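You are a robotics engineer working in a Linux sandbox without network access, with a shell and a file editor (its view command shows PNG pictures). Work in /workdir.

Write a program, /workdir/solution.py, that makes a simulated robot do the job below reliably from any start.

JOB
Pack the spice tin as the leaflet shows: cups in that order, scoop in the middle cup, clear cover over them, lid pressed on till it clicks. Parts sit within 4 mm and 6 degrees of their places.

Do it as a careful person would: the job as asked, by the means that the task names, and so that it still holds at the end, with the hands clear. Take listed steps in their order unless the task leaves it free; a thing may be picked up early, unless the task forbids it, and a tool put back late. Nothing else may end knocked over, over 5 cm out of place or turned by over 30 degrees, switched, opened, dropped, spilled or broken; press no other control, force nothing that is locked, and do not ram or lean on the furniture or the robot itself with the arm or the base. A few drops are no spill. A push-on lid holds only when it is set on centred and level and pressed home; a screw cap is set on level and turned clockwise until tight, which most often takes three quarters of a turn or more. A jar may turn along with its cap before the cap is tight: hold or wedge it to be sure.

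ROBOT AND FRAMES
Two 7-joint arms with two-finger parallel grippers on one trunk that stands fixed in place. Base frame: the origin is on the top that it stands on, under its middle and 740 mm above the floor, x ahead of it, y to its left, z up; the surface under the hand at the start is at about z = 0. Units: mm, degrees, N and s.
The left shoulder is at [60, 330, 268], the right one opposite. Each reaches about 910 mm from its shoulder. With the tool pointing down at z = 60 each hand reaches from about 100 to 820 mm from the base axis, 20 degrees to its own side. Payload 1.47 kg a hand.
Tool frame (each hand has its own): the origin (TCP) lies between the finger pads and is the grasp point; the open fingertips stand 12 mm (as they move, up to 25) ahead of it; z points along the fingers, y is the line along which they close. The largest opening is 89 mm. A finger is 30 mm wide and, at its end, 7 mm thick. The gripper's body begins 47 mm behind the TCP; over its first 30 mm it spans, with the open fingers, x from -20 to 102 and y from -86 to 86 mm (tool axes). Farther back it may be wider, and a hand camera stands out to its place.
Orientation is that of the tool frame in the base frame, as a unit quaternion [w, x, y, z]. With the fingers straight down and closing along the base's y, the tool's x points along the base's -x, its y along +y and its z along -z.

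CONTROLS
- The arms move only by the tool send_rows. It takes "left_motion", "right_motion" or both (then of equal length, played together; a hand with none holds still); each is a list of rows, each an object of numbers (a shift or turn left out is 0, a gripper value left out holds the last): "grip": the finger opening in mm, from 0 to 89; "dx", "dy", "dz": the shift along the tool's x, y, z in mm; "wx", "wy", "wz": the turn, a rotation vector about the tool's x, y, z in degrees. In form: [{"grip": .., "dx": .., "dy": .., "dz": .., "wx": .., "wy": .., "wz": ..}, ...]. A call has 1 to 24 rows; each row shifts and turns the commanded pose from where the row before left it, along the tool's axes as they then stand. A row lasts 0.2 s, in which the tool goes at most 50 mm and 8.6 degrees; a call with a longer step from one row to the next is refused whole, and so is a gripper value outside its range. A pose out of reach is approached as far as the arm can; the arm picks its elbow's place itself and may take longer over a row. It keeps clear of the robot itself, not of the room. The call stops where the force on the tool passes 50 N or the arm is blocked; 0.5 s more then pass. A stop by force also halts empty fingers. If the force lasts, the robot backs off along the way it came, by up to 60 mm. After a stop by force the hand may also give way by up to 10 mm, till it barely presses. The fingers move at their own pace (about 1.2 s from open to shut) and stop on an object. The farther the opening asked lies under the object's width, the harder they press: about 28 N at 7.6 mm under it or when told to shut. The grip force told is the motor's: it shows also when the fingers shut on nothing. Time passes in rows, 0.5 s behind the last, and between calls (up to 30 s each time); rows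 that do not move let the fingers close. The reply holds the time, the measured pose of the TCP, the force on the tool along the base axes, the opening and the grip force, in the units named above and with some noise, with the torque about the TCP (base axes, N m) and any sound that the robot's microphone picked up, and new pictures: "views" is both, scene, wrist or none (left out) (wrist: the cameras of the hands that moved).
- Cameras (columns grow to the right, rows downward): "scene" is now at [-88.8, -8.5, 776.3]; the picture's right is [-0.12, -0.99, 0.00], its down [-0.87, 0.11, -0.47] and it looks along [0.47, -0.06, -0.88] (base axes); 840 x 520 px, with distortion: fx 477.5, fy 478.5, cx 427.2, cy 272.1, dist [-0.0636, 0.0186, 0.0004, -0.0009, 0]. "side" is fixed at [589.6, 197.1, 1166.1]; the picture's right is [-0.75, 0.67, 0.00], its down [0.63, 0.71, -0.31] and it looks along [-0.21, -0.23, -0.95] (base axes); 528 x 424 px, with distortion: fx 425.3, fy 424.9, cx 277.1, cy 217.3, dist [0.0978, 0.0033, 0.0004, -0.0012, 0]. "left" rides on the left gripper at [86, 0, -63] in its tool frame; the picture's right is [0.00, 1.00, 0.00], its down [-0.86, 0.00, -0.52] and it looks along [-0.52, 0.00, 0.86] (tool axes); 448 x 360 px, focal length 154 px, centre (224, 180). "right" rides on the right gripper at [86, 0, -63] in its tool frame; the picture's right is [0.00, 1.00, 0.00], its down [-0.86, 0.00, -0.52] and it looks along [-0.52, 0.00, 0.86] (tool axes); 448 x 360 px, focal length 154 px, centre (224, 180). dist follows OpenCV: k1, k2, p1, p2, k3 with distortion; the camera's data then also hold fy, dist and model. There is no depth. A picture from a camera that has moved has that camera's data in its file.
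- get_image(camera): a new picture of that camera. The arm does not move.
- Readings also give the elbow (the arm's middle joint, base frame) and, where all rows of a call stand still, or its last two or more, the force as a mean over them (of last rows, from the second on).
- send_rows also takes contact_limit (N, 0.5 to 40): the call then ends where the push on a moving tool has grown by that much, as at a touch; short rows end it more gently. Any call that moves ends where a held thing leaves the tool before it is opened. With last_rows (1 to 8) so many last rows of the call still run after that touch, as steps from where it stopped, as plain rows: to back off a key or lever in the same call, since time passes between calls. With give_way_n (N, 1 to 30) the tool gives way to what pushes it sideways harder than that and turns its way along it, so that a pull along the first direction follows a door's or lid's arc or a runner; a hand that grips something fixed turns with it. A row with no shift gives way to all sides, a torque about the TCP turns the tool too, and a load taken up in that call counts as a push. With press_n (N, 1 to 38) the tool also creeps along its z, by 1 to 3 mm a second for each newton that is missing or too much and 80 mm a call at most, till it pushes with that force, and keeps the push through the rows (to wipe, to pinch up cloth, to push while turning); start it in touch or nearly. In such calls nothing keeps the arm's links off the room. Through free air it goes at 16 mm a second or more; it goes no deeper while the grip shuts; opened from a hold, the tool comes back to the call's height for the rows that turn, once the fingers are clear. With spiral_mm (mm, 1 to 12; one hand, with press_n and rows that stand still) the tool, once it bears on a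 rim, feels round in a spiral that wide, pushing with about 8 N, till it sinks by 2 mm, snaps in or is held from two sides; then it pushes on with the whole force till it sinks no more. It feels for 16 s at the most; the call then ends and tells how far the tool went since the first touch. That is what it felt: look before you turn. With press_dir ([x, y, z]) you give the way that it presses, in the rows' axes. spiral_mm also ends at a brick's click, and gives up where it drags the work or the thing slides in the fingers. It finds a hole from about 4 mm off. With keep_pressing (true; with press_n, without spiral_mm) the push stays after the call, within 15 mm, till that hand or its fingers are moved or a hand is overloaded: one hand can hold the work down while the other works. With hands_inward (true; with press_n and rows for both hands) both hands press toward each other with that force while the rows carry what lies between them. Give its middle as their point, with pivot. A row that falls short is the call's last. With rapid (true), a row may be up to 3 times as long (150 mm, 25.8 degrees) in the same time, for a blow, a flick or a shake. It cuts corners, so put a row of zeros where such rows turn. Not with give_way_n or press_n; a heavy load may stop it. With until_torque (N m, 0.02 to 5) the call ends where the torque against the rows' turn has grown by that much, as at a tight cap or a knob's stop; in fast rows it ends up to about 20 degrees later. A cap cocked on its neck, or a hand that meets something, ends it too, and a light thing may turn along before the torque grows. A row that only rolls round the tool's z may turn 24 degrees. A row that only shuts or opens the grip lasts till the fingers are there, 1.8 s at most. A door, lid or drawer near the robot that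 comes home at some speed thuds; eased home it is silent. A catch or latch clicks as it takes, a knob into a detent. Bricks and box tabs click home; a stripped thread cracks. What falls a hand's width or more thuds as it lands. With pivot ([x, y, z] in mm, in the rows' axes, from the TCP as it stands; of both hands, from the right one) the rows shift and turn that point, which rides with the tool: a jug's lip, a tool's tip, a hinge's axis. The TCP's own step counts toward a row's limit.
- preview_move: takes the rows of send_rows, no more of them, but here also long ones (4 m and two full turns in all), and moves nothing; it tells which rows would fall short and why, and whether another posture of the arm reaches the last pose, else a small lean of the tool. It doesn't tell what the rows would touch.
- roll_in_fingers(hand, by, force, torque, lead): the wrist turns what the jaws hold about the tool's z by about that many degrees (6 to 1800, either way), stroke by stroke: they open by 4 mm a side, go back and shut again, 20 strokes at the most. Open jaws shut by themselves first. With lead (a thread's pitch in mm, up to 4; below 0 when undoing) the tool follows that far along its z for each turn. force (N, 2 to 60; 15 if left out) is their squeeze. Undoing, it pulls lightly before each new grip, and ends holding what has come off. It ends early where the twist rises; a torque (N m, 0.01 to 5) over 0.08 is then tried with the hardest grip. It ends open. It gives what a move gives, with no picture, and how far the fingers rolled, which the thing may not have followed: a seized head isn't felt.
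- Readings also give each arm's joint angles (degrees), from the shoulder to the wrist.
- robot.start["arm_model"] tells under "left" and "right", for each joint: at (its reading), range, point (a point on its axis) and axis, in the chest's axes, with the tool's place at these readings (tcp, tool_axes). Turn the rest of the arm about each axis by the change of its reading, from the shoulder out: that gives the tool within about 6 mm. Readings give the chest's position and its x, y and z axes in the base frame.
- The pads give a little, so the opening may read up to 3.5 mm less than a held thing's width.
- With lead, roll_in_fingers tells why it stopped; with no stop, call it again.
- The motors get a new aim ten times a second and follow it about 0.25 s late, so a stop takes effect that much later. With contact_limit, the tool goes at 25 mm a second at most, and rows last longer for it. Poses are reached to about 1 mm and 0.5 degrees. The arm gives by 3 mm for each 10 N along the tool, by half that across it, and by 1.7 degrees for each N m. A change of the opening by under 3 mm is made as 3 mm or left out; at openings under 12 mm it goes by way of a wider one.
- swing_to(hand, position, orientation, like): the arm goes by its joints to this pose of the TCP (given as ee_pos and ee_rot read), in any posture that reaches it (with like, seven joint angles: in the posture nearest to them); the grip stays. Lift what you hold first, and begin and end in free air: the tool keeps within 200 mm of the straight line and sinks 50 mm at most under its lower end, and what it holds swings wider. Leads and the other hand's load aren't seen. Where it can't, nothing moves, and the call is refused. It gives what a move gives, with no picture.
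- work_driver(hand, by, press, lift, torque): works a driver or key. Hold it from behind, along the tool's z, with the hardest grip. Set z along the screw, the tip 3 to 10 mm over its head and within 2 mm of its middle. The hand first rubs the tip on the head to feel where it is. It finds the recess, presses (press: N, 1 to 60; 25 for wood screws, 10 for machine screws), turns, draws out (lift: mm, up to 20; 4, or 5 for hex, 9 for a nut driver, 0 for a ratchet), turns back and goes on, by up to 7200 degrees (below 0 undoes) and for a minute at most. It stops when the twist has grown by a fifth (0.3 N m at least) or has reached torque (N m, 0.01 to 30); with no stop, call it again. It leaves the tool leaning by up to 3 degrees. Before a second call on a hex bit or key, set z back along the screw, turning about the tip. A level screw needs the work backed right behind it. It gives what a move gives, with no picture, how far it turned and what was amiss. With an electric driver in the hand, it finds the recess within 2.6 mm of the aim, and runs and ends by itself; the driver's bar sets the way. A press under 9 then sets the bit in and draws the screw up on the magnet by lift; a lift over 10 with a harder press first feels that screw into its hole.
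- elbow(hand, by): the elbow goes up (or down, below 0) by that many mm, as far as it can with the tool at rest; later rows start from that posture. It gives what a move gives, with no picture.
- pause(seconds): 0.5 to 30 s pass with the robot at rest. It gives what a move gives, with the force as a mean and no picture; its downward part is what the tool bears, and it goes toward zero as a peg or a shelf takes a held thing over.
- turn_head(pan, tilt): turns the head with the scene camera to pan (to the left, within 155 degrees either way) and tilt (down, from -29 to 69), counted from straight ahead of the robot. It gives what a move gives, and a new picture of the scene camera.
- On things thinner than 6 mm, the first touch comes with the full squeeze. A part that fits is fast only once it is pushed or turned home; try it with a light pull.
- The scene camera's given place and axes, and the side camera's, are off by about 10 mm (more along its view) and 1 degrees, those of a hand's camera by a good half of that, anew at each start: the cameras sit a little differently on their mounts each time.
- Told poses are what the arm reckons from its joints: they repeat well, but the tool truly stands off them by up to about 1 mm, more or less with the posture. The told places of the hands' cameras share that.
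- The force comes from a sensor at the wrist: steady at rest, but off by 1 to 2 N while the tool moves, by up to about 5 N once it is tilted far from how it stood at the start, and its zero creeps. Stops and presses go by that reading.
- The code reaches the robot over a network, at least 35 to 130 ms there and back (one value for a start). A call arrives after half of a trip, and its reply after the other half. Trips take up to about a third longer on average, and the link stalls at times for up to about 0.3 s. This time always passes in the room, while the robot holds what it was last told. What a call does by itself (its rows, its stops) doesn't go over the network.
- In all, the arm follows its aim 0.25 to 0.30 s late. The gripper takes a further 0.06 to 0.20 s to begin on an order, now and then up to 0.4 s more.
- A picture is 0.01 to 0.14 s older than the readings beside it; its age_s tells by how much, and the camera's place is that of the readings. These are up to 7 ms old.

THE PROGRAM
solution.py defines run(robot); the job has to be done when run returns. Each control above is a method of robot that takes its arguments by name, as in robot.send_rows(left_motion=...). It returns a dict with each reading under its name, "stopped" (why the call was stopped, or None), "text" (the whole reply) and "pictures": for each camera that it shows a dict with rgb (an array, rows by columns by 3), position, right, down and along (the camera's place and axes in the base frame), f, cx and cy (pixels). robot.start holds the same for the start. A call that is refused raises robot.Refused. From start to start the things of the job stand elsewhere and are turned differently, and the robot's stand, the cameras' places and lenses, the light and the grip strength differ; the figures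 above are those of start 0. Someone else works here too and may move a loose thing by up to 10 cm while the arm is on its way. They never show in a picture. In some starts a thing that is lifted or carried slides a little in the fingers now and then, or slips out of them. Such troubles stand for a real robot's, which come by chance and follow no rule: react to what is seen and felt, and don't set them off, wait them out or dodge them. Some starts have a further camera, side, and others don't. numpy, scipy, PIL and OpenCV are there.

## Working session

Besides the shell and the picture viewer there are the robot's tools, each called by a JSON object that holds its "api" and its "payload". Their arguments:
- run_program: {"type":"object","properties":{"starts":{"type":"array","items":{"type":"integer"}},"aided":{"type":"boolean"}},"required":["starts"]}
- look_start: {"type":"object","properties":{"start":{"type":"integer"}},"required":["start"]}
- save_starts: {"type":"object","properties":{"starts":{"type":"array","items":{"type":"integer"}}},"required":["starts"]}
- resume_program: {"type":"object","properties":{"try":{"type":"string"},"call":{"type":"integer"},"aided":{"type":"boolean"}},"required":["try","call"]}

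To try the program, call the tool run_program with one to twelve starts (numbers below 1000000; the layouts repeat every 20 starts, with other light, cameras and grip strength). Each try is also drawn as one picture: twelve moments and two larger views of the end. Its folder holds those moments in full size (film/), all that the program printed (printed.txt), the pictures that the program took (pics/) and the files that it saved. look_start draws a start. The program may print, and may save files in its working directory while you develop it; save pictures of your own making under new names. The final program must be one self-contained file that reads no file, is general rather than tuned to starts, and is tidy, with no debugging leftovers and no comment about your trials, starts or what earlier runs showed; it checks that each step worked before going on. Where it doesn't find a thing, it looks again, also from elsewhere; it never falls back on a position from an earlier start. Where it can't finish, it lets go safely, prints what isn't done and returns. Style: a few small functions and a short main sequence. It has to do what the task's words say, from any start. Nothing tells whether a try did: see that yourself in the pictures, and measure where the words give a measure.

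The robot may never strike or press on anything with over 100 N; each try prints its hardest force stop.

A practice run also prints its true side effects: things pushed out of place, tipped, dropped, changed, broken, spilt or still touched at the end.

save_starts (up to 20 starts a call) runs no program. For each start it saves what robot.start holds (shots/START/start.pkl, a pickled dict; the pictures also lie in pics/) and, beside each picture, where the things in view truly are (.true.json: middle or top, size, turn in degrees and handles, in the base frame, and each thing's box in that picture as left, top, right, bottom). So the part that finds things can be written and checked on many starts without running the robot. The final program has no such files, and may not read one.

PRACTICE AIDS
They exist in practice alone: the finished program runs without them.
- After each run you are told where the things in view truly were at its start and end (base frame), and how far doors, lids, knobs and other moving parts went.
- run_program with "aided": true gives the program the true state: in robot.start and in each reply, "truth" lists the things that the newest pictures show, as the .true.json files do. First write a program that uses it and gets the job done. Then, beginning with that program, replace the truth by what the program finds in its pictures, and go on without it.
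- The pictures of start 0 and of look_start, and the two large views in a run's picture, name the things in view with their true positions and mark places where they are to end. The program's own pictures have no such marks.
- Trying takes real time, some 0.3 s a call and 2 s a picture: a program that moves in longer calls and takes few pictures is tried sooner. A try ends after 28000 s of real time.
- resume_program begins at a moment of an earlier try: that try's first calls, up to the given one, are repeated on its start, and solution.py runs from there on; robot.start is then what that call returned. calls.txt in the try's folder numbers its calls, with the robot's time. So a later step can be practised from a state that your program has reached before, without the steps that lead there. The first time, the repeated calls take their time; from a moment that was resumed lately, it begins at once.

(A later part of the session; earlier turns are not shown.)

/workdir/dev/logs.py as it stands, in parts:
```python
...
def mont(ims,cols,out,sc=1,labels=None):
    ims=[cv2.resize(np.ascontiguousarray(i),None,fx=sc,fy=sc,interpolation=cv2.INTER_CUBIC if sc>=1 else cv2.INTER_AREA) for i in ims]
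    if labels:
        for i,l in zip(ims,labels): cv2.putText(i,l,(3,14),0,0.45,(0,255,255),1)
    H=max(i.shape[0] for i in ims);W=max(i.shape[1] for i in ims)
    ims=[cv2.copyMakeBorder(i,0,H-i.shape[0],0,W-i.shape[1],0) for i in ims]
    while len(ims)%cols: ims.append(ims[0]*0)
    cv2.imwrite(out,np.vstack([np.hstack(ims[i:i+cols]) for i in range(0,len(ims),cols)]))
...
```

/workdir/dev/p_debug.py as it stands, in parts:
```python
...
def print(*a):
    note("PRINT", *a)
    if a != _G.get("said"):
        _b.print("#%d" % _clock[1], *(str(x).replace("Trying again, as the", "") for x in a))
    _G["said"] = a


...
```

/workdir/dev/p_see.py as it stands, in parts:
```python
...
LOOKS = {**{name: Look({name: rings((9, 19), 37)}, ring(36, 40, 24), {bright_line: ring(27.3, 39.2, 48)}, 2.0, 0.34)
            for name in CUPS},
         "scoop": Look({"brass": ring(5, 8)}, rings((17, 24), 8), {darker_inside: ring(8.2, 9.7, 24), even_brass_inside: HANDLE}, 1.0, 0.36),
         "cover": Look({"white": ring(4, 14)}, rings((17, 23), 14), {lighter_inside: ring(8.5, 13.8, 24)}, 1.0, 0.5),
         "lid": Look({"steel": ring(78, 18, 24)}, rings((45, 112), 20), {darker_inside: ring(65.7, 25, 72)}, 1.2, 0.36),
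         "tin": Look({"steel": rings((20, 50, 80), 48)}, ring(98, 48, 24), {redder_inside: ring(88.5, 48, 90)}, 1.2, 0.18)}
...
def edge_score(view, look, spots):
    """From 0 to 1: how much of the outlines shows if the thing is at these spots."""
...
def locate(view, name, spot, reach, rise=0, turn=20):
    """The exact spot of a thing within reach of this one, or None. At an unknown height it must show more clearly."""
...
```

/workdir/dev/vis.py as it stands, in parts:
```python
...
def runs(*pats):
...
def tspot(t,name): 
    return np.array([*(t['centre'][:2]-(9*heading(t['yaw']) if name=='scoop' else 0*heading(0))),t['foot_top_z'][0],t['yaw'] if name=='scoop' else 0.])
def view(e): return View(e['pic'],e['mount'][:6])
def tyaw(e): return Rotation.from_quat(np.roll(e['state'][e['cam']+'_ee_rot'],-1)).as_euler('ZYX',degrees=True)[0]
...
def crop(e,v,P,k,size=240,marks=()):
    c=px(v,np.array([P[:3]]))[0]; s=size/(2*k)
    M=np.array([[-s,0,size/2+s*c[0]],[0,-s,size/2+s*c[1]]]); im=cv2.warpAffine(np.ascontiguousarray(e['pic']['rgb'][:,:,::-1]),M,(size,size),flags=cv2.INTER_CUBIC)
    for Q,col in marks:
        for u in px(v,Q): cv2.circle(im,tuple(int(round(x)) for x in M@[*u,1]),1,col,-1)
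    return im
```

```bash
cd /workdir/runs; f() { sed 's/array//g; s/  */ /g; s/the commanded pose is now the measured one//' $1/notes.txt | awk -v a=$2 -v b=$3 '{n=substr($2,2)+0; if(n>=a&&n<=b)print}' | cut -c1-165; }; grep -E "scoop|grip 2[0-9]\.|grip 7" 029_start56/notes.txt | sed 's/array//g; s/  */ /g' | cut -c1-165 | tail -16; echo; f 029_start62 345 420 | grep -v "  follow.*] miss"; grep -c "does not go in" 029_start62/notes.txt; grep -E "lower lid|HEARD" 029_start62/notes.txt
```

```text
 64.1 #47 SEARCH {'lentil': 36, 'fennel': 44, 'cumin': 38, 'urad': 41, 'mustard': 39, 'chilli': 40, 'turmeric': 33, 'scoop': 37, 'cover': 52, 'lid': 43}
 406.6 #305 sight scoop True [ 303.1 -308.6 0. 113.8] err [ 0.2 -0.5 0. -2.2] tilt 0
 406.6 #306 PLAN scoop right 19.6 [ 299.5 -300.4 31. -66.2 0. ] [342.2 -0.4 89. 90. 0. ] packs
 409.0 #309 sight scoop True [ 303.5 -308.6 0. 114.2] err [ 0.6 -0.5 0. -1.8] tilt 0
 410.4 #311 sight scoop True [ 303.7 -308.1 0. 116.7] err [ 0.7 -0. 0. 0.7] tilt 0
 414.7 #313 grip 7.6 19.6
 422.9 #318 held scoop (([-0. , -1.8, -0.4, -0.2]), ([ 0.6, -1.3, 0. , -1.2])) 0
 424.1 #320 held scoop (([ 0.7, -1.3, -0.3, 0.6]), ([ 0.9, -1. , 0. , -1.5])) 0
 427.2 #321 lower scoop 32.8 32.72 [-0.5, -0.1, 0.0] [0.02, -0.07, 0.01]
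 428.6 #322 grip 21.7 22.1
 433.4 #327 sight scoop True [ 341.3 5.9 30. -100.2] err [-0.5 -1. 0. 0.8] tilt 0 off place [ -0.5 -2.6 0. -10.2]
 472.8 #354 grip 27.2 27.1
 498.0 #377 grip 25.2 25.3

 398.1 #346 follow right [ 370. -276. 137.3 -90. 0. ] miss [-1.3 0.6 -0.4] 88.0
 398.1 #347 sight lid True [ 375.5 -273.5 0. 0. ] err [-0.5 0.5 0. 0. ] tilt 0
 398.1 #348 PLAN lid right 27.5 [ 375.5 -273.5 56.8 -45. 0. ] [340.5 202.3 128.8 -45. 0. ] packs
 400.7 #350 follow right [ 375.5 -273.5 116.8 -45. 0. ] miss [ 1.2 -0.2 0. ] 43.5
 400.7 #351 sight lid True [ 374.7 -273.8 0. 0. ] err [-1.3 0.2 0. 0. ] tilt 0
 402.1 #352 follow right [ 374.7 -273.8 81.8 -45. 0. ] miss [-0.7 0.5 0.8] 43.5
 402.1 #353 sight lid True [ 375.6 -275.4 0. 0. ] err [-0.4 -1.4 0. 0. ] tilt 0
 403.1 #354 follow right [ 375.6 -275.4 81.8 -45. 0. ] miss [ 0.1 -0.1 -0.6] 43.5
 403.1 #355 sight lid True [ 375.7 -275.4 0. 0. ] err [-0.3 -1.4 0. 0. ] tilt 0
 405.2 #356 follow right [ 375.7 -275.4 56.8 -45. 0. ] miss [0. 0. 0.4] 43.5
 406.6 #357 grip 15.5 27.6
 408.4 #358 follow right [ 375.7 -275.4 128.8 -45. 0. ] miss [ 0. 0.2 -0.5] 27.6
 412.4 #360 follow right [340.5 202.3 128.8 -45. 0. ] miss [-1. 0.9 -0.4] 27.6
 412.4 #361 held lid (([ 0.7, -0. , 0.2, 0. ]), ([0.2, 0.6, 0. , 0. ])) 0
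 413.5 #362 follow right [338. 204.9 128.8 -45. 0. ] miss [-0.2 -0.2 0.1] 27.6
 413.5 #363 held lid (([ 0.3, -0.6, 0.7, 0. ]), ([0.5, 0.6, 0. , 0. ])) 0
 417.8 #365 follow right [337.9 204.8 91.7 -45. 0. ] FAILED miss [-0.1 -0.1 11.9] 27.6
 417.8 #365 lower lid 34.5 46.4 [0.3, -0.4, -1.7] [0.06, 0.04, 0.0]
 423.2 #366 press {'press_n': 3} [339.5, 203.4, 101.5] [0.8, -5.1, 0.3] 27.6 None []
 425.6 #367 press {'press_n': 1, 'give_way_n': 1} [338.9, 202.2, 101.3] [1.0, 0.0, -0.8] 27.6 None []
 426.5 #368 PRINT Trying again, as the lid does not go in.
 428.7 #370 follow right [339. 202. 129.2 -45. -0.2] miss [-0.2 0.6 -0.3] 27.6
 432.8 #372 follow right [ 375.7 -275.4 129.2 -45. 0. ] miss [-1. -0.1 0.2] 27.6
 441.5 #375 follow right [ 375.7 -275.4 52.2 -45. 0. ] FAILED miss [ 0.5 -0.2 5.6] 27.6
 441.5 #375 lower lid -5 0.6 [0.2, -0.4, -1.4] [0.09, 0.02, 0.01]
 442.5 #376 grip 41.6 42.0
 445.5 #378 follow right [ 375.3 -275.7 110. -45. 0.6] miss [ 0.1 0.7 -0.6] 42.0
 449.1 #380 follow right [338.3 205.4 137.3 -45. 0. ] miss [-0.9 0.1 -0.6] 88.0
 449.1 #381 tin tin (([-0.6, 1. , 0. , 0. ]), ([ 1.1, -3.4, 0. , 0. ])) 0
 450.0 #382 grip 98.0 88.0
 451.0 #383 follow right [338.3 205.4 137.3 -45. 0. ] miss [ 0.6 -0.2 -0.6] 88.0
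 454.6 #385 follow right [ 376.1 -275.1 137.3 -45. 0. ] miss [ 1.3 -0.5 2.4] 88.0
 454.6 #386 sight lid True [ 374.9 -273.8 0. -0. ] err [-1.1 1.2 0. 0. ] tilt 0
 454.6 #387 PLAN lid right 27.5 [ 374.9 -273.8 56.8 -45. 0. ] [339.4 202. 128.8 -45. 0. ] packs
 456.6 #389 follow right [ 374.9 -273.8 116.8 -45. 0. ] miss [-0.3 0.1 0.3] 44.1
 456.6 #390 sight lid True [ 374.5 -273.9 0. -0. ] err [-1.5 1.1 0. 0. ] tilt 0
 457.9 #391 follow right [ 374.5 -273.9 81.8 -45. 0. ] miss [ 0.4 0.3 -0.9] 44.1
 457.9 #392 sight lid True [ 375.2 -275.6 0. -0. ] err [-0.8 -0.6 0. 0. ] tilt 0
 460.0 #393 follow right [ 375.2 -275.6 56.8 -45. 0. ] miss [-0.2 -0.5 -0.2] 44.1
 461.4 #394 grip 15.5 27.6
 463.2 #395 follow right [ 375.2 -275.6 128.8 -45. 0. ] miss [0.1 0.5 1. ] 27.6
 467.2 #397 follow right [339.4 202. 128.8 -45. 0. ] miss [ 0.6 -0.1 -0.9] 27.6
 467.2 #398 held lid (([ 1. , -0. , 1.3, 0. ]), ([0.4, 0.7, 0. , 0. ])) 0
 468.3 #399 follow right [337.9 204.7 128.8 -45. 0. ] miss [0.4 0.2 0. ] 27.6
 468.3 #400 held lid (([ 0.3, -0.9, 1.2, 0. ]), ([ 0.4, -0.2, 0. , 0. ])) 0
 472.7 #402 follow right [338. 204.8 91.1 -45. 0. ] FAILED miss [-0.6 -0.1 12.3] 27.6
 472.7 #402 lower lid 34.5 46.8 [0.5, -0.3, -1.6] [0.04, 0.07, -0.01]
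 478.1 #403 press {'press_n': 3} [339.0, 203.6, 101.3] [2.1, -3.2, -0.7] 27.6 None []
 480.3 #404 press {'press_n': 1, 'give_way_n': 1} [339.0, 203.6, 101.3] [1.0, -1.0, -0.3] 27.6 None []
 481.2 #405 PRINT Trying again, as the lid does not go in.
 483.4 #407 follow right [339.1 203.5 128.6 -45. 0.1] miss [-0.4 -0.5 -1. ] 27.6
 487.9 #409 follow right [ 375.2 -275.6 128.6 -45. 0. ] miss [-0.8 0.2 1.5] 27.6
 496.6 #412 follow right [ 375.2 -275.6 51.6 -45. 0. ] FAILED miss [ 0.5 -0.7 6.4] 27.6
 496.6 #412 lower lid -5 1.4 [1.1, -0.6, -1.7] [0.08, 0.16, 0.0]
 497.8 #413 grip 41.6 41.6
 500.8 #415 follow right [ 375.7 -276.3 110. -45.1 0.1] miss [-0.4 -0.1 -0.4] 41.6
 504.4 #417 follow right [338.1 205.1 137.3 -45.1 0. ] miss [-1. 1.4 1. ] 87.6
 504.4 #418 tin tin (([-0.4, 0.5, 0. , 0. ]), ([ 1.5, -2.6, 0. , 0. ])) 0
 505.3 #419 grip 97.6 87.6
 506.3 #420 follow right [338.1 205.1 137.3 -45.1 0. ] miss [0.4 0.1 0.1] 87.6
6
 417.8 #365 lower lid 34.5 46.4 [0.3, -0.4, -1.7] [0.06, 0.04, 0.0]
 441.5 #375 lower lid -5 0.6 [0.2, -0.4, -1.4] [0.09, 0.02, 0.01]
 472.7 #402 lower lid 34.5 46.8 [0.5, -0.3, -1.6] [0.04, 0.07, -0.01]
 496.6 #412 lower lid -5 1.4 [1.1, -0.6, -1.7] [0.08, 0.16, 0.0]
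 529.0 #441 lower lid 34.5 47.4 [0.6, -1.1, -1.2] [0.16, 0.1, 0.0]
 552.5 #451 lower lid -5 6.0 [1.1, -1.1, -1.8] [0.16, 0.16, -0.01]
 583.4 #478 lower lid 34.5 46.4 [0.6, -0.3, -1.2] [0.04, 0.08, -0.01]
 621.0 #508 lower lid 34.5 50.3 [0.9, -0.6, -1.7] [0.09, 0.13, -0.01]
 637.4 #517 lower lid -5 44.2 [0.3, -0.4, -1.6] [0.07, 0.04, 0.0]
 662.4 #544 lower lid 34.5 50.12 [0.7, -0.6, -1.5] [-0.02, 0.18, 0.01]
 679.0 #553 lower lid -5 43.62 [1.1, -0.6, -1.2] [0.12, 0.11, -0.02]
 703.6 #580 lower lid 34.5 48.78 [0.7, -0.4, -1.8] [0.06, 0.1, -0.01]
 720.2 #589 lower lid -5 42.88 [0.7, 0.1, -1.5] [0.04, 0.09, 0.0]
 745.1 #616 lower lid 34.5 43.27 [2.4, -2.1, -1.7] [-0.05, 0.05, -0.01]
 753.5 #618 HEARD snap
```

View /workdir/start0/pics/000_scene.png

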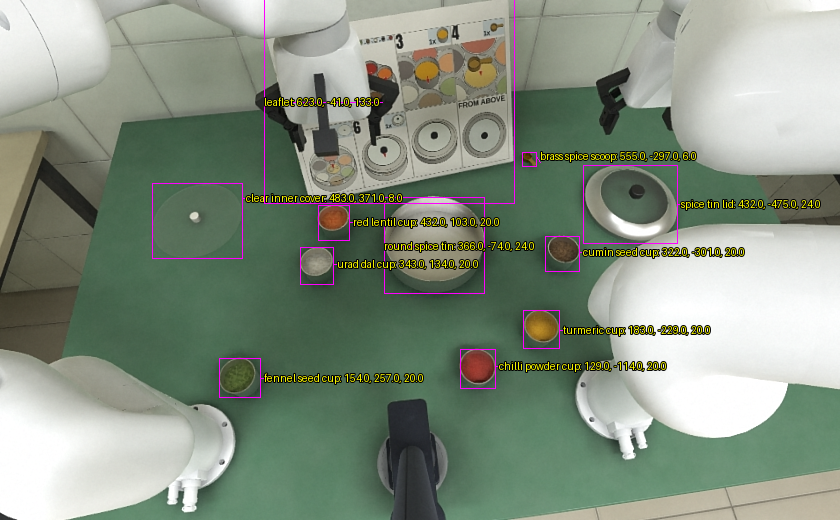

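```bash
cd /workdir/dev; python - <<'E'
from vis import *
for b,L in runs('029_start56'):
    ims=[]
    for e in L:
        if e['call'] in (311,318,320,327):
            t=e['T']['scoop']; v=view(e); print(e['call'],t['centre'],t['yaw'],t['tilt'],t['foot_top_z'],e['state']['right_ee_pos'],e['state']['right_width'],round(tyaw(e),1), e['T']['turmeric']['centre'],e['T']['turmeric']['yaw'])
            ims.append(crop(e,v,np.array(t['centre'],float),45,320))
    mont(ims,4,'/workdir/view/a.png')
E
sed 's/array//g; s/  */ /g' ../runs/029_start56/notes.txt | awk '{n=substr($2,2)+0; if(n>=311&&n<=327)print}' | cut -c1-150
```

```text
311 [299.0, -300.0, 6.0] 116.0 0 [0.0, 11.0] [299.6, -300.2, 75.1] 36.1 -66.0 [342.0, -2.0, 24.0] 61.0
318 [343.0, -1.0, 63.0] -91.0 0 [58.0, 69.0] [342.6, -1.0, 89.0] 19.6 90.3 [342.0, -2.0, 24.0] 61.0
320 [341.0, 0.0, 63.0] -91.0 0 [58.0, 69.0] [341.2, 0.3, 89.2] 19.6 90.8 [342.0, -2.0, 24.0] 61.0
327 [340.0, -2.0, 36.0] -101.0 0 [30.0, 41.0] [341.4, 7.8, 137.7] 88.3 91.8 [342.0, -1.0, 24.0] 62.0
 410.4 #311 sight scoop True [ 303.7 -308.1 0. 116.7] err [ 0.7 -0. 0. 0.7] tilt 0
 413.2 #312 follow right [ 299.6 -300. 31. -63.3 0. ] miss [-0. -0.5 0.4] 36.1
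 414.7 #313 grip 7.6 19.6
 416.3 #314 follow right [ 299.6 -300. 89. -63.3 0. ] miss [0.1 0. 0. ] 19.6
 422.9 #317 follow right [342.2 -0.4 89. 90. 0. ] miss [ 0.4 -0.6 0. ] 19.6
 422.9 #318 tin tin (([ 0.9, -1.3, 0. , 0. ]), ([-0.3, -0.9, 0. , 0. ])) 0
 422.9 #318 held scoop (([-0. , -1.8, -0.4, -0.2]), ([ 0.6, -1.3, 0. , -1.2])) 0
 424.1 #319 follow right [341.4 0.4 89. 91.2 0. ] miss [-0.2 -0.1 0.2] 19.6
 424.1 #320 tin tin (([ 0.6, -0.3, 0. , 0. ]), ([-0.3, 1. , 0. , 0. ])) 0
 424.1 #320 held scoop (([ 0.7, -1.3, -0.3, 0.6]), ([ 0.9, -1. , 0. , -1.5])) 0
 427.2 #321 follow right [341.2 0.8 64.3 91.3 0. ] miss [-0.5 -0.1 -0.2] 19.1
 427.2 #321 lower scoop 32.8 32.72 [-0.5, -0.1, 0.0] [0.02, -0.07, 0.01]
 428.6 #322 grip 21.7 22.1
 431.5 #324 follow right [340.7 0.7 110. 91.8 -0.2] miss [ 0.4 0.7 -0.3] 22.1
 433.4 #326 follow right [341.6 8.7 137.3 91.8 0. ] miss [-0.2 -0.9 0.4] 88.3
 433.4 #327 tin tin (([ 0.8, -0.5, 0. , 0. ]), ([ 0.2, -0.2, 0. , 0. ])) 0
 433.4 #327 sight scoop True [ 341.3 5.9 30. -100.2] err [-0.5 -1. 0. 0.8] tilt 0 off place [ -0.5 -2.6 0. -10.2]
```

View /workdir/view/a.png

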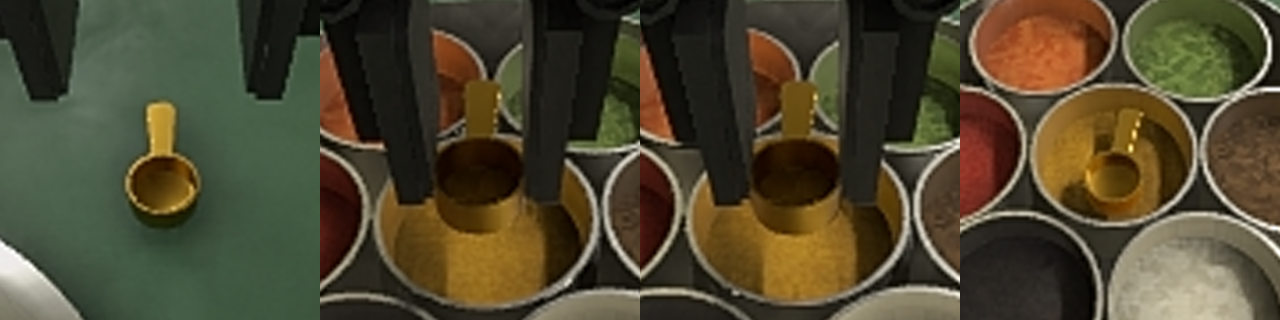

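```bash
cd /workdir/dev; cat > s15.py <<'E'
from vis import *
for b,L in runs(*sys.argv[1:]):
    for i,e in enumerate(L):
        if e['tag']=='find scoop' and L[i-1]['tag']=='align scoop':
            a,t=L[i-1]['T']['scoop'],e['T']['scoop']; v=view(e); s=tspot(t,'scoop')
            r=locate(v,'scoop',np.array([*s[:2],30,-90]),10)
            tin=e['T']['tin']['centre']
            print(b,e['cam'][0],round(tyaw(e)),'held',a['yaw'],a['tilt'],a['foot_top_z'][0],'after',t['yaw'],t['tilt'],np.subtract(t['centre'],tin)[:2],'seen err',None if r is None else (r-s).round(1), None if r is None else [round(float(edge_score(v,LOOKS['scoop']._replace(edges={k:w}),r[None])[0]),2) for k,w in LOOKS['scoop'].edges.items()])
E
python s15.py '022_*' '029_*'
```

```text
022_start40 r -76 held -90.0 0 57.0 after -93.0 0 [0. 3.] seen err [0.3 0.1 0.  5.2] [0.59, 0.3]
022_start41 r 91 held -90.0 1 57.0 after -89.0 0 [0. 0.] seen err [-0.1  1.9  0.   1.7] [0.63, 0.45]
022_start42 r 85 held -91.0 0 58.0 after -93.0 0 [2. 0.] seen err [-1.3 -2.2  0.   5. ] [0.66, 0.43]
022_start44 r 88 held -90.0 0 58.0 after -89.0 0 [-1.  2.] seen err [-0.8 -1.1  0.   1.7] [0.71, 0.28]
022_start46 r -61 held -88.0 0 59.0 after -89.0 0 [0. 1.] seen err [ 1.3 -0.8  0.   1. ] [0.7, 0.28]
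022_start50 r 90 held -91.0 0 58.0 after -91.0 0 [0. 0.] seen err [-1.3 -0.4  0.   0.3] [0.69, 0.44]
022_start51 r 94 held -90.0 0 59.0 after -92.0 0 [-1.  1.] seen err [-1.3 -0.3  0.   0.7] [0.69, 0.29]
022_start52 r 90 held -89.0 1 58.0 after -89.0 0 [1. 0.] seen err [-1.9 -0.5  0.   5.7] [0.68, 0.35]
022_start54 r 93 held -88.0 0 58.0 after -88.0 0 [-1.  0.] seen err [-1.1  0.2  0.   5.8] [0.53, 0.38]
022_start59 r 90 held -90.0 0 58.0 after -93.0 0 [-1.  3.] seen err [-1.4  0.   0.   7.7] [0.58, 0.26]
```

```bash
cd /workdir; ls dev; wc -l dev/p_*.py; cat dev/build.sh; cat dev/p_head.py dev/p_see.py
```

```text
build.sh
common.py
cupstat.py
data.py
dstat.py
ed.py
inject.py
lib0.py
logs.py
mkscoop.py
mont.py
old
p_arm.py
p_debug.py
p_find.py
p_head.py
p_plan.py
p_see.py
p_task.py
s1.py
s10.py
s11.py
s12.py
s13.py
s14.py
s15.py
s2.py
s3.py
s4.py
s5.py
s6.py
s7.py
s8.py
s9.py
t_end.py
t_lid.py
t_slip.py
v0.py
vis.py
x_elb.py
x_lid.py
x_reach.py
x_rel.py
x_seat.py
  156 dev/p_arm.py
  139 dev/p_debug.py
  173 dev/p_find.py
   56 dev/p_head.py
  176 dev/p_plan.py
  177 dev/p_see.py
  182 dev/p_task.py
 1059 total
#!/bin/bash
cd /workdir/dev
cat p_head.py p_see.py p_arm.py p_plan.py p_find.py p_task.py > ../solution.py
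[ "$1" = debug ] && cat p_debug.py >> ../solution.py
python -c "exec(open('/workdir/solution.py').read())" && wc -l ../solution.py
"""Pack the spice tin as its leaflet shows.

A spot (x, y, z, yaw) tells where a thing is: the middle of its foot, for the scoop that of its
bowl and the heading of its handle. A pose (x, y, z, yaw, lean) tells where a hand is: yaw is the
heading of its camera side, counted on past 180 degrees as the wrist winds, and lean dips that side.
"""
from collections import namedtuple
from contextlib import suppress
from itertools import islice, product

import cv2
import numpy as np
from scipy.optimize import least_squares
from scipy.spatial.transform import Rotation

RING = {"lentil": -60, "fennel": -120, "cumin": 180, "urad": 120, "mustard": 60, "chilli": 0}
RING_RADIUS = 57.5
CUPS = (*RING, "turmeric")
ORDER = (*CUPS, "scoop", "cover", "lid")

# seat and carry: the height of the foot when packed and on the way;
# fall: how far over its seat a part is let go, where the fingers have no room to go with it
Part = namedtuple("Part", "radius height seat carry fall")
CUP = Part(28, 40, 4, 58, 10)
PARTS = {**dict.fromkeys(CUPS, CUP), "scoop": Part(29, 11, 30, 58, 2.8), "cover": Part(85.5, 16, 44, 58, 0),
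         "lid": Part(92.5, 47, 39.5, 72, 0), "tin": Part(88.5, 48, 0, 0, 0)}

# The fingertips go along the thing's heading, aside between the fingers and up from its spot.
Grip = namedtuple("Grip", "width opening release along aside up")
GRIPS = {**dict.fromkeys(CUPS, Grip(55.5, 71, 7, 0, 0, 32)), "scoop": Grip(19.6, 36, 2.6, 9, 0, 6),
         "cover": Grip(17.2, 34, 10, 0, 0, 6.5), "lid": Grip(27.5, 44, 14, 0, 0, 32)}
SPARE_GRIPS = {**dict.fromkeys(CUPS, Grip(7, 18, 10, 0, 25, 30)), "scoop": Grip(19.6, 62, 12, 0, 0, 6)}


class Trouble(Exception):
    """A step did not work out."""


def heading(angle):
    return np.array([np.cos(np.radians(angle)), np.sin(np.radians(angle))])


def bearing(vector):
    return np.degrees(np.arctan2(vector[1], vector[0]))


def wrap(angle):
    return (angle + 180) % 360 - 180


def apart(one, other):
    return np.linalg.norm(one[..., :2] - other[..., :2], axis=-1)


def at_height(place, z):
    return np.array([place[0], place[1], z, *place[3:]])


class View:
    """A picture in logarithmic tones, with the place of its camera."""

    def __init__(self, picture, mount=np.zeros(6)):
        self.picture = picture
        self.set_mount(mount)
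        self.tones = np.log(np.float32(picture["rgb"]) + 14)
        red, green, blue = np.log(np.float32(picture["rgb"]) + 6).transpose(2, 0, 1)
        shades = np.stack([red - green, blue - green, green], axis=-1)
        table = shades[green - np.maximum(red, blue) > 0.12]
        self.shades = shades - (np.median(table, axis=0) if len(table) else 0)

    def set_mount(self, mount):
        """Correct the told camera by a shift and a turn in its own axes."""
        axes = np.array([self.picture[key] for key in ("right", "down", "along")]).T
        self.position = self.picture["position"] + axes @ mount[:3]
        self.axes = axes @ Rotation.from_rotvec(mount[3:], degrees=True).as_matrix()
        return self

    def sample(self, image, points):
        """The values of an image at rows of points in space; NaN where they are out of sight."""
        p = self.picture
        local = ((points - self.position) @ self.axes).astype(np.float32)
        x, y = (local[..., k] / np.maximum(local[..., 2], 1) for k in (0, 1))
        square = np.minimum(x * x + y * y, 4)
        stretch = p["f"] * (1 + square * (p["dist"][0] + square * p["dist"][1])) if "dist" in p else p["f"]
        u, v = np.float32(x * stretch + p["cx"]), np.float32(y * stretch + p["cy"])
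        return cv2.remap(image, u, v, cv2.INTER_LINEAR, borderValue=[np.nan] * 3)


def ring(radius, z, count=12):
    """Points of a level circle, each with its outward direction."""
    outward = np.c_[heading(np.arange(count) * 360 / count).T, np.zeros(count)]
    return np.hstack([radius * outward + [0, 0, z], outward])


def rings(radii, z, count=12):
    return np.vstack([ring(radius, z, count) for radius in radii])


def bright_line(inner, on, outer):
    return (on - (inner + outer) / 2).mean(axis=-1)


def redder_inside(inner, on, outer):
    return (inner - outer) @ np.float32([1, -1, 0])


def lighter_inside(inner, on, outer):
    return (inner - outer).mean(axis=-1)


def darker_inside(inner, on, outer):
    return (outer - inner).mean(axis=-1)


def even_brass_inside(inner, on, outer):
    """Brass may be dull or glaring, but a flat strip of it is the same all over."""
    own = inner.mean(axis=-2, keepdims=True)
    evenness = np.linalg.norm(outer - own, axis=-1) - np.linalg.norm(inner - own, axis=-1)
    return evenness / 4 + (inner - outer) @ np.float32([0.5, 0, -0.3])


# A shade is red less green, blue less green and green, each counted from the table's, and its spread.
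SHADES = {"lentil": (0.88, -0.39, -0.3, 0.2), "fennel": (0.11, -0.38, -0.15, 0.16), "cumin": (0.51, -0.1, -0.55, 0.16),
          "urad": (0.3, 0.11, 0.3, 0.14), "mustard": (0.34, 0.2, -0.95, 0.16), "chilli": (1.14, 0.05, -0.8, 0.22),
          "turmeric": (0.57, -0.86, 0.0, 0.22), "brass": (0.64, -1.0, -0.5, 0.45), "steel": (0.28, 0.11, 0.3, 0.17),
          "white": (0.26, 0.13, 0.6, 0.15), "black": (0.27, 0.2, -0.6, 0.17), "table": (0.02, 0.02, -0.05, 0.2)}
HANDLE = np.array([(28.7, y, 9.7, 1, 0, 0) for y in (-2, 0, 2)]
                  + [(x, side * (3 + x / 25), 9.7, 0, side, 0) for x in np.arange(13, 27, 1.2) for side in (-1, 1)])

# patches: shades on the thing; around: where bare table shows; edges: its sharpest outlines by their contrast,
# which is taken over gap to either side; enough: the score that they have to reach
Look = namedtuple("Look", "patches around edges gap enough")
LOOKS = {**{name: Look({name: rings((9, 19), 37)}, ring(36, 40, 24), {bright_line: ring(27.3, 39.2, 48)}, 2.0, 0.34)
            for name in CUPS},
         "scoop": Look({"brass": ring(5, 8)}, rings((17, 24), 8), {darker_inside: ring(8.2, 9.7, 24), even_brass_inside: HANDLE}, 1.0, 0.36),
         "cover": Look({"white": ring(4, 14)}, rings((17, 23), 14), {lighter_inside: ring(8.5, 13.8, 24)}, 1.0, 0.5),
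         "lid": Look({"steel": ring(78, 18, 24)}, rings((45, 112), 20), {darker_inside: ring(65.7, 25, 72)}, 1.2, 0.36),
         "tin": Look({"steel": rings((20, 50, 80), 48)}, ring(98, 48, 24), {redder_inside: ring(88.5, 48, 90)}, 1.2, 0.18)}
LEAFLET = {"white": np.array([(z / 2, y, z) for z in (5, 16) for y in np.linspace(-195, 195, 14)]
                             + [(z / 2, y, z) for z in (10, 25, 40, 55) for y in (-204, -196, 196, 204)]),
           "table": np.array([(x, y, 0) for x in (-4, -14) for y in np.linspace(-195, 195, 14)]
                             + [(z / 2, y, z) for z in (10, 25, 40, 55) for y in (-226, -216, 216, 226)])}


def placed(vectors, spots, shift=True):
    """Vectors given in a thing's own axes, for each of these spots."""
    cos, sin = heading(spots[:, 3:])
    x, y, z = vectors.T[:3]
    turned = np.stack([cos * x - sin * y, sin * x + cos * y, 0 * cos + z], axis=-1)
    return turned + spots[:, None, :3] * shift


def in_batches(score, spots):
    return np.concatenate([score(batch) for batch in np.array_split(spots, len(spots) // 4000 + 1)])


def shade_score(view, patches, spots):
    """From 0 to 1: how well the patches have their shades if the thing is at these spots."""
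    total = np.ones(len(spots))
    for shade, points in patches.items():
        *mean, spread = SHADES[shade]
        likeness = np.exp(-(((view.shades - np.float32(mean)) / np.float32([spread, spread, 4 * spread])) ** 2).sum(axis=-1))
        left = total > 0.03
        if left.any():
            total[left] *= in_batches(lambda some: np.nan_to_num(view.sample(likeness, placed(points, some))).mean(axis=1), spots[left])
    return total


def edge_score(view, look, spots):
    """From 0 to 1: how much of the outlines shows if the thing is at these spots."""
    def score(some, contrast, edge):
        points, outward = placed(edge, some), placed(edge[:, 3:], some, False)
        steps = np.nan_to_num(contrast(*(view.sample(view.tones, points + k * look.gap * outward) for k in (-1, 0, 1))))
        return (steps / (np.abs(steps) + 0.15)).mean(axis=1)
    return in_batches(lambda some: np.mean([score(some, *outline) for outline in look.edges.items()], axis=0), spots)


def grid(reach, step):
    """Offsets in x, y, z and yaw, out to these reaches."""
    axes = [s * np.arange(-int(r / s + 0.01), int(r / s + 0.01) + 1) for r, s in zip(reach, step)]
    return np.stack(np.meshgrid(*axes), axis=-1).reshape(-1, 4)


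def spots_near(view, look, spot, reach, step):
    """Spots round about this one; those at other heights lie along the line of sight."""
    sight_line = np.append(spot[:3] + [0, 0, look.around[0, 2]] - view.position, 0)
    offsets = grid(reach, step)
    return spot + offsets * [1, 1, 0, 1] + offsets[:, 2:3] * sight_line / sight_line[2]


def refine(view, look, spot, rise=False):
    """The nearby spot at which the outline fits best, and its score."""
    reach = np.array([2, 2, 4.8 * rise, 6 * (look is LOOKS["scoop"])])
    for size in (1, 0.35, 0.12):
        spots = spots_near(view, look, spot, size * reach, size * np.array([0.5, 0.5, 1.2, 2]))
        scores = edge_score(view, look, spots)
        spot = spots[scores.argmax()]
    return spot, scores.max()


def locate(view, name, spot, reach, rise=0, turn=20):
    """The exact spot of a thing within reach of this one, or None. At an unknown height it must show more clearly."""
    look = LOOKS[name]
    spots = spots_near(view, look, spot, (reach, reach, rise, 0), (1.5, 1.5, 4, 1))
    shades = shade_score(view, look.patches, spots) if name != "tin" else np.ones(len(spots))
    spots, shades = spots[shades > 0.25], shades[shades > 0.25]
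    if not len(spots):
        return None
    turns = grid((0, 0, 0, turn * (name == "scoop")), (1, 1, 1, 10))
    spots = (spots[:, None] + turns).reshape(-1, 4)
    scores = edge_score(view, look, spots) * np.sqrt(shades).repeat(len(turns))
    if turn < 180:
        scores -= 0.003 * np.abs(spots[:, 3] - spot[3])
    spot, score = refine(view, look, spots[scores.argmax()], rise > 0)
    return spot if score > look.enough + 0.18 * (rise > 0) else None


def table_around(spot, reach, step=3):
    return at_height(spot, 0) + grid((*np.broadcast_to(reach, 2), 0, 0), (step, step, 1, 1))


def glimpse(view, name, spots):
    """The spot at which a thing most likely stands on the bare table, and its score."""
    look = LOOKS[name]
    scores = shade_score(view, {**look.patches, "table": look.around}, spots)
    return spots[scores.argmax()], scores.max()


def find_leaflet(views, spot, reach, step):
    """The middle of the leaflet's front edge and the way it faces."""
    spots = spot + grid(reach, step)
    scores = sum(shade_score(view, {shade: points}, spots) for view in views for shade, points in LEAFLET.items())
    return spots[scores.argmax()]
```

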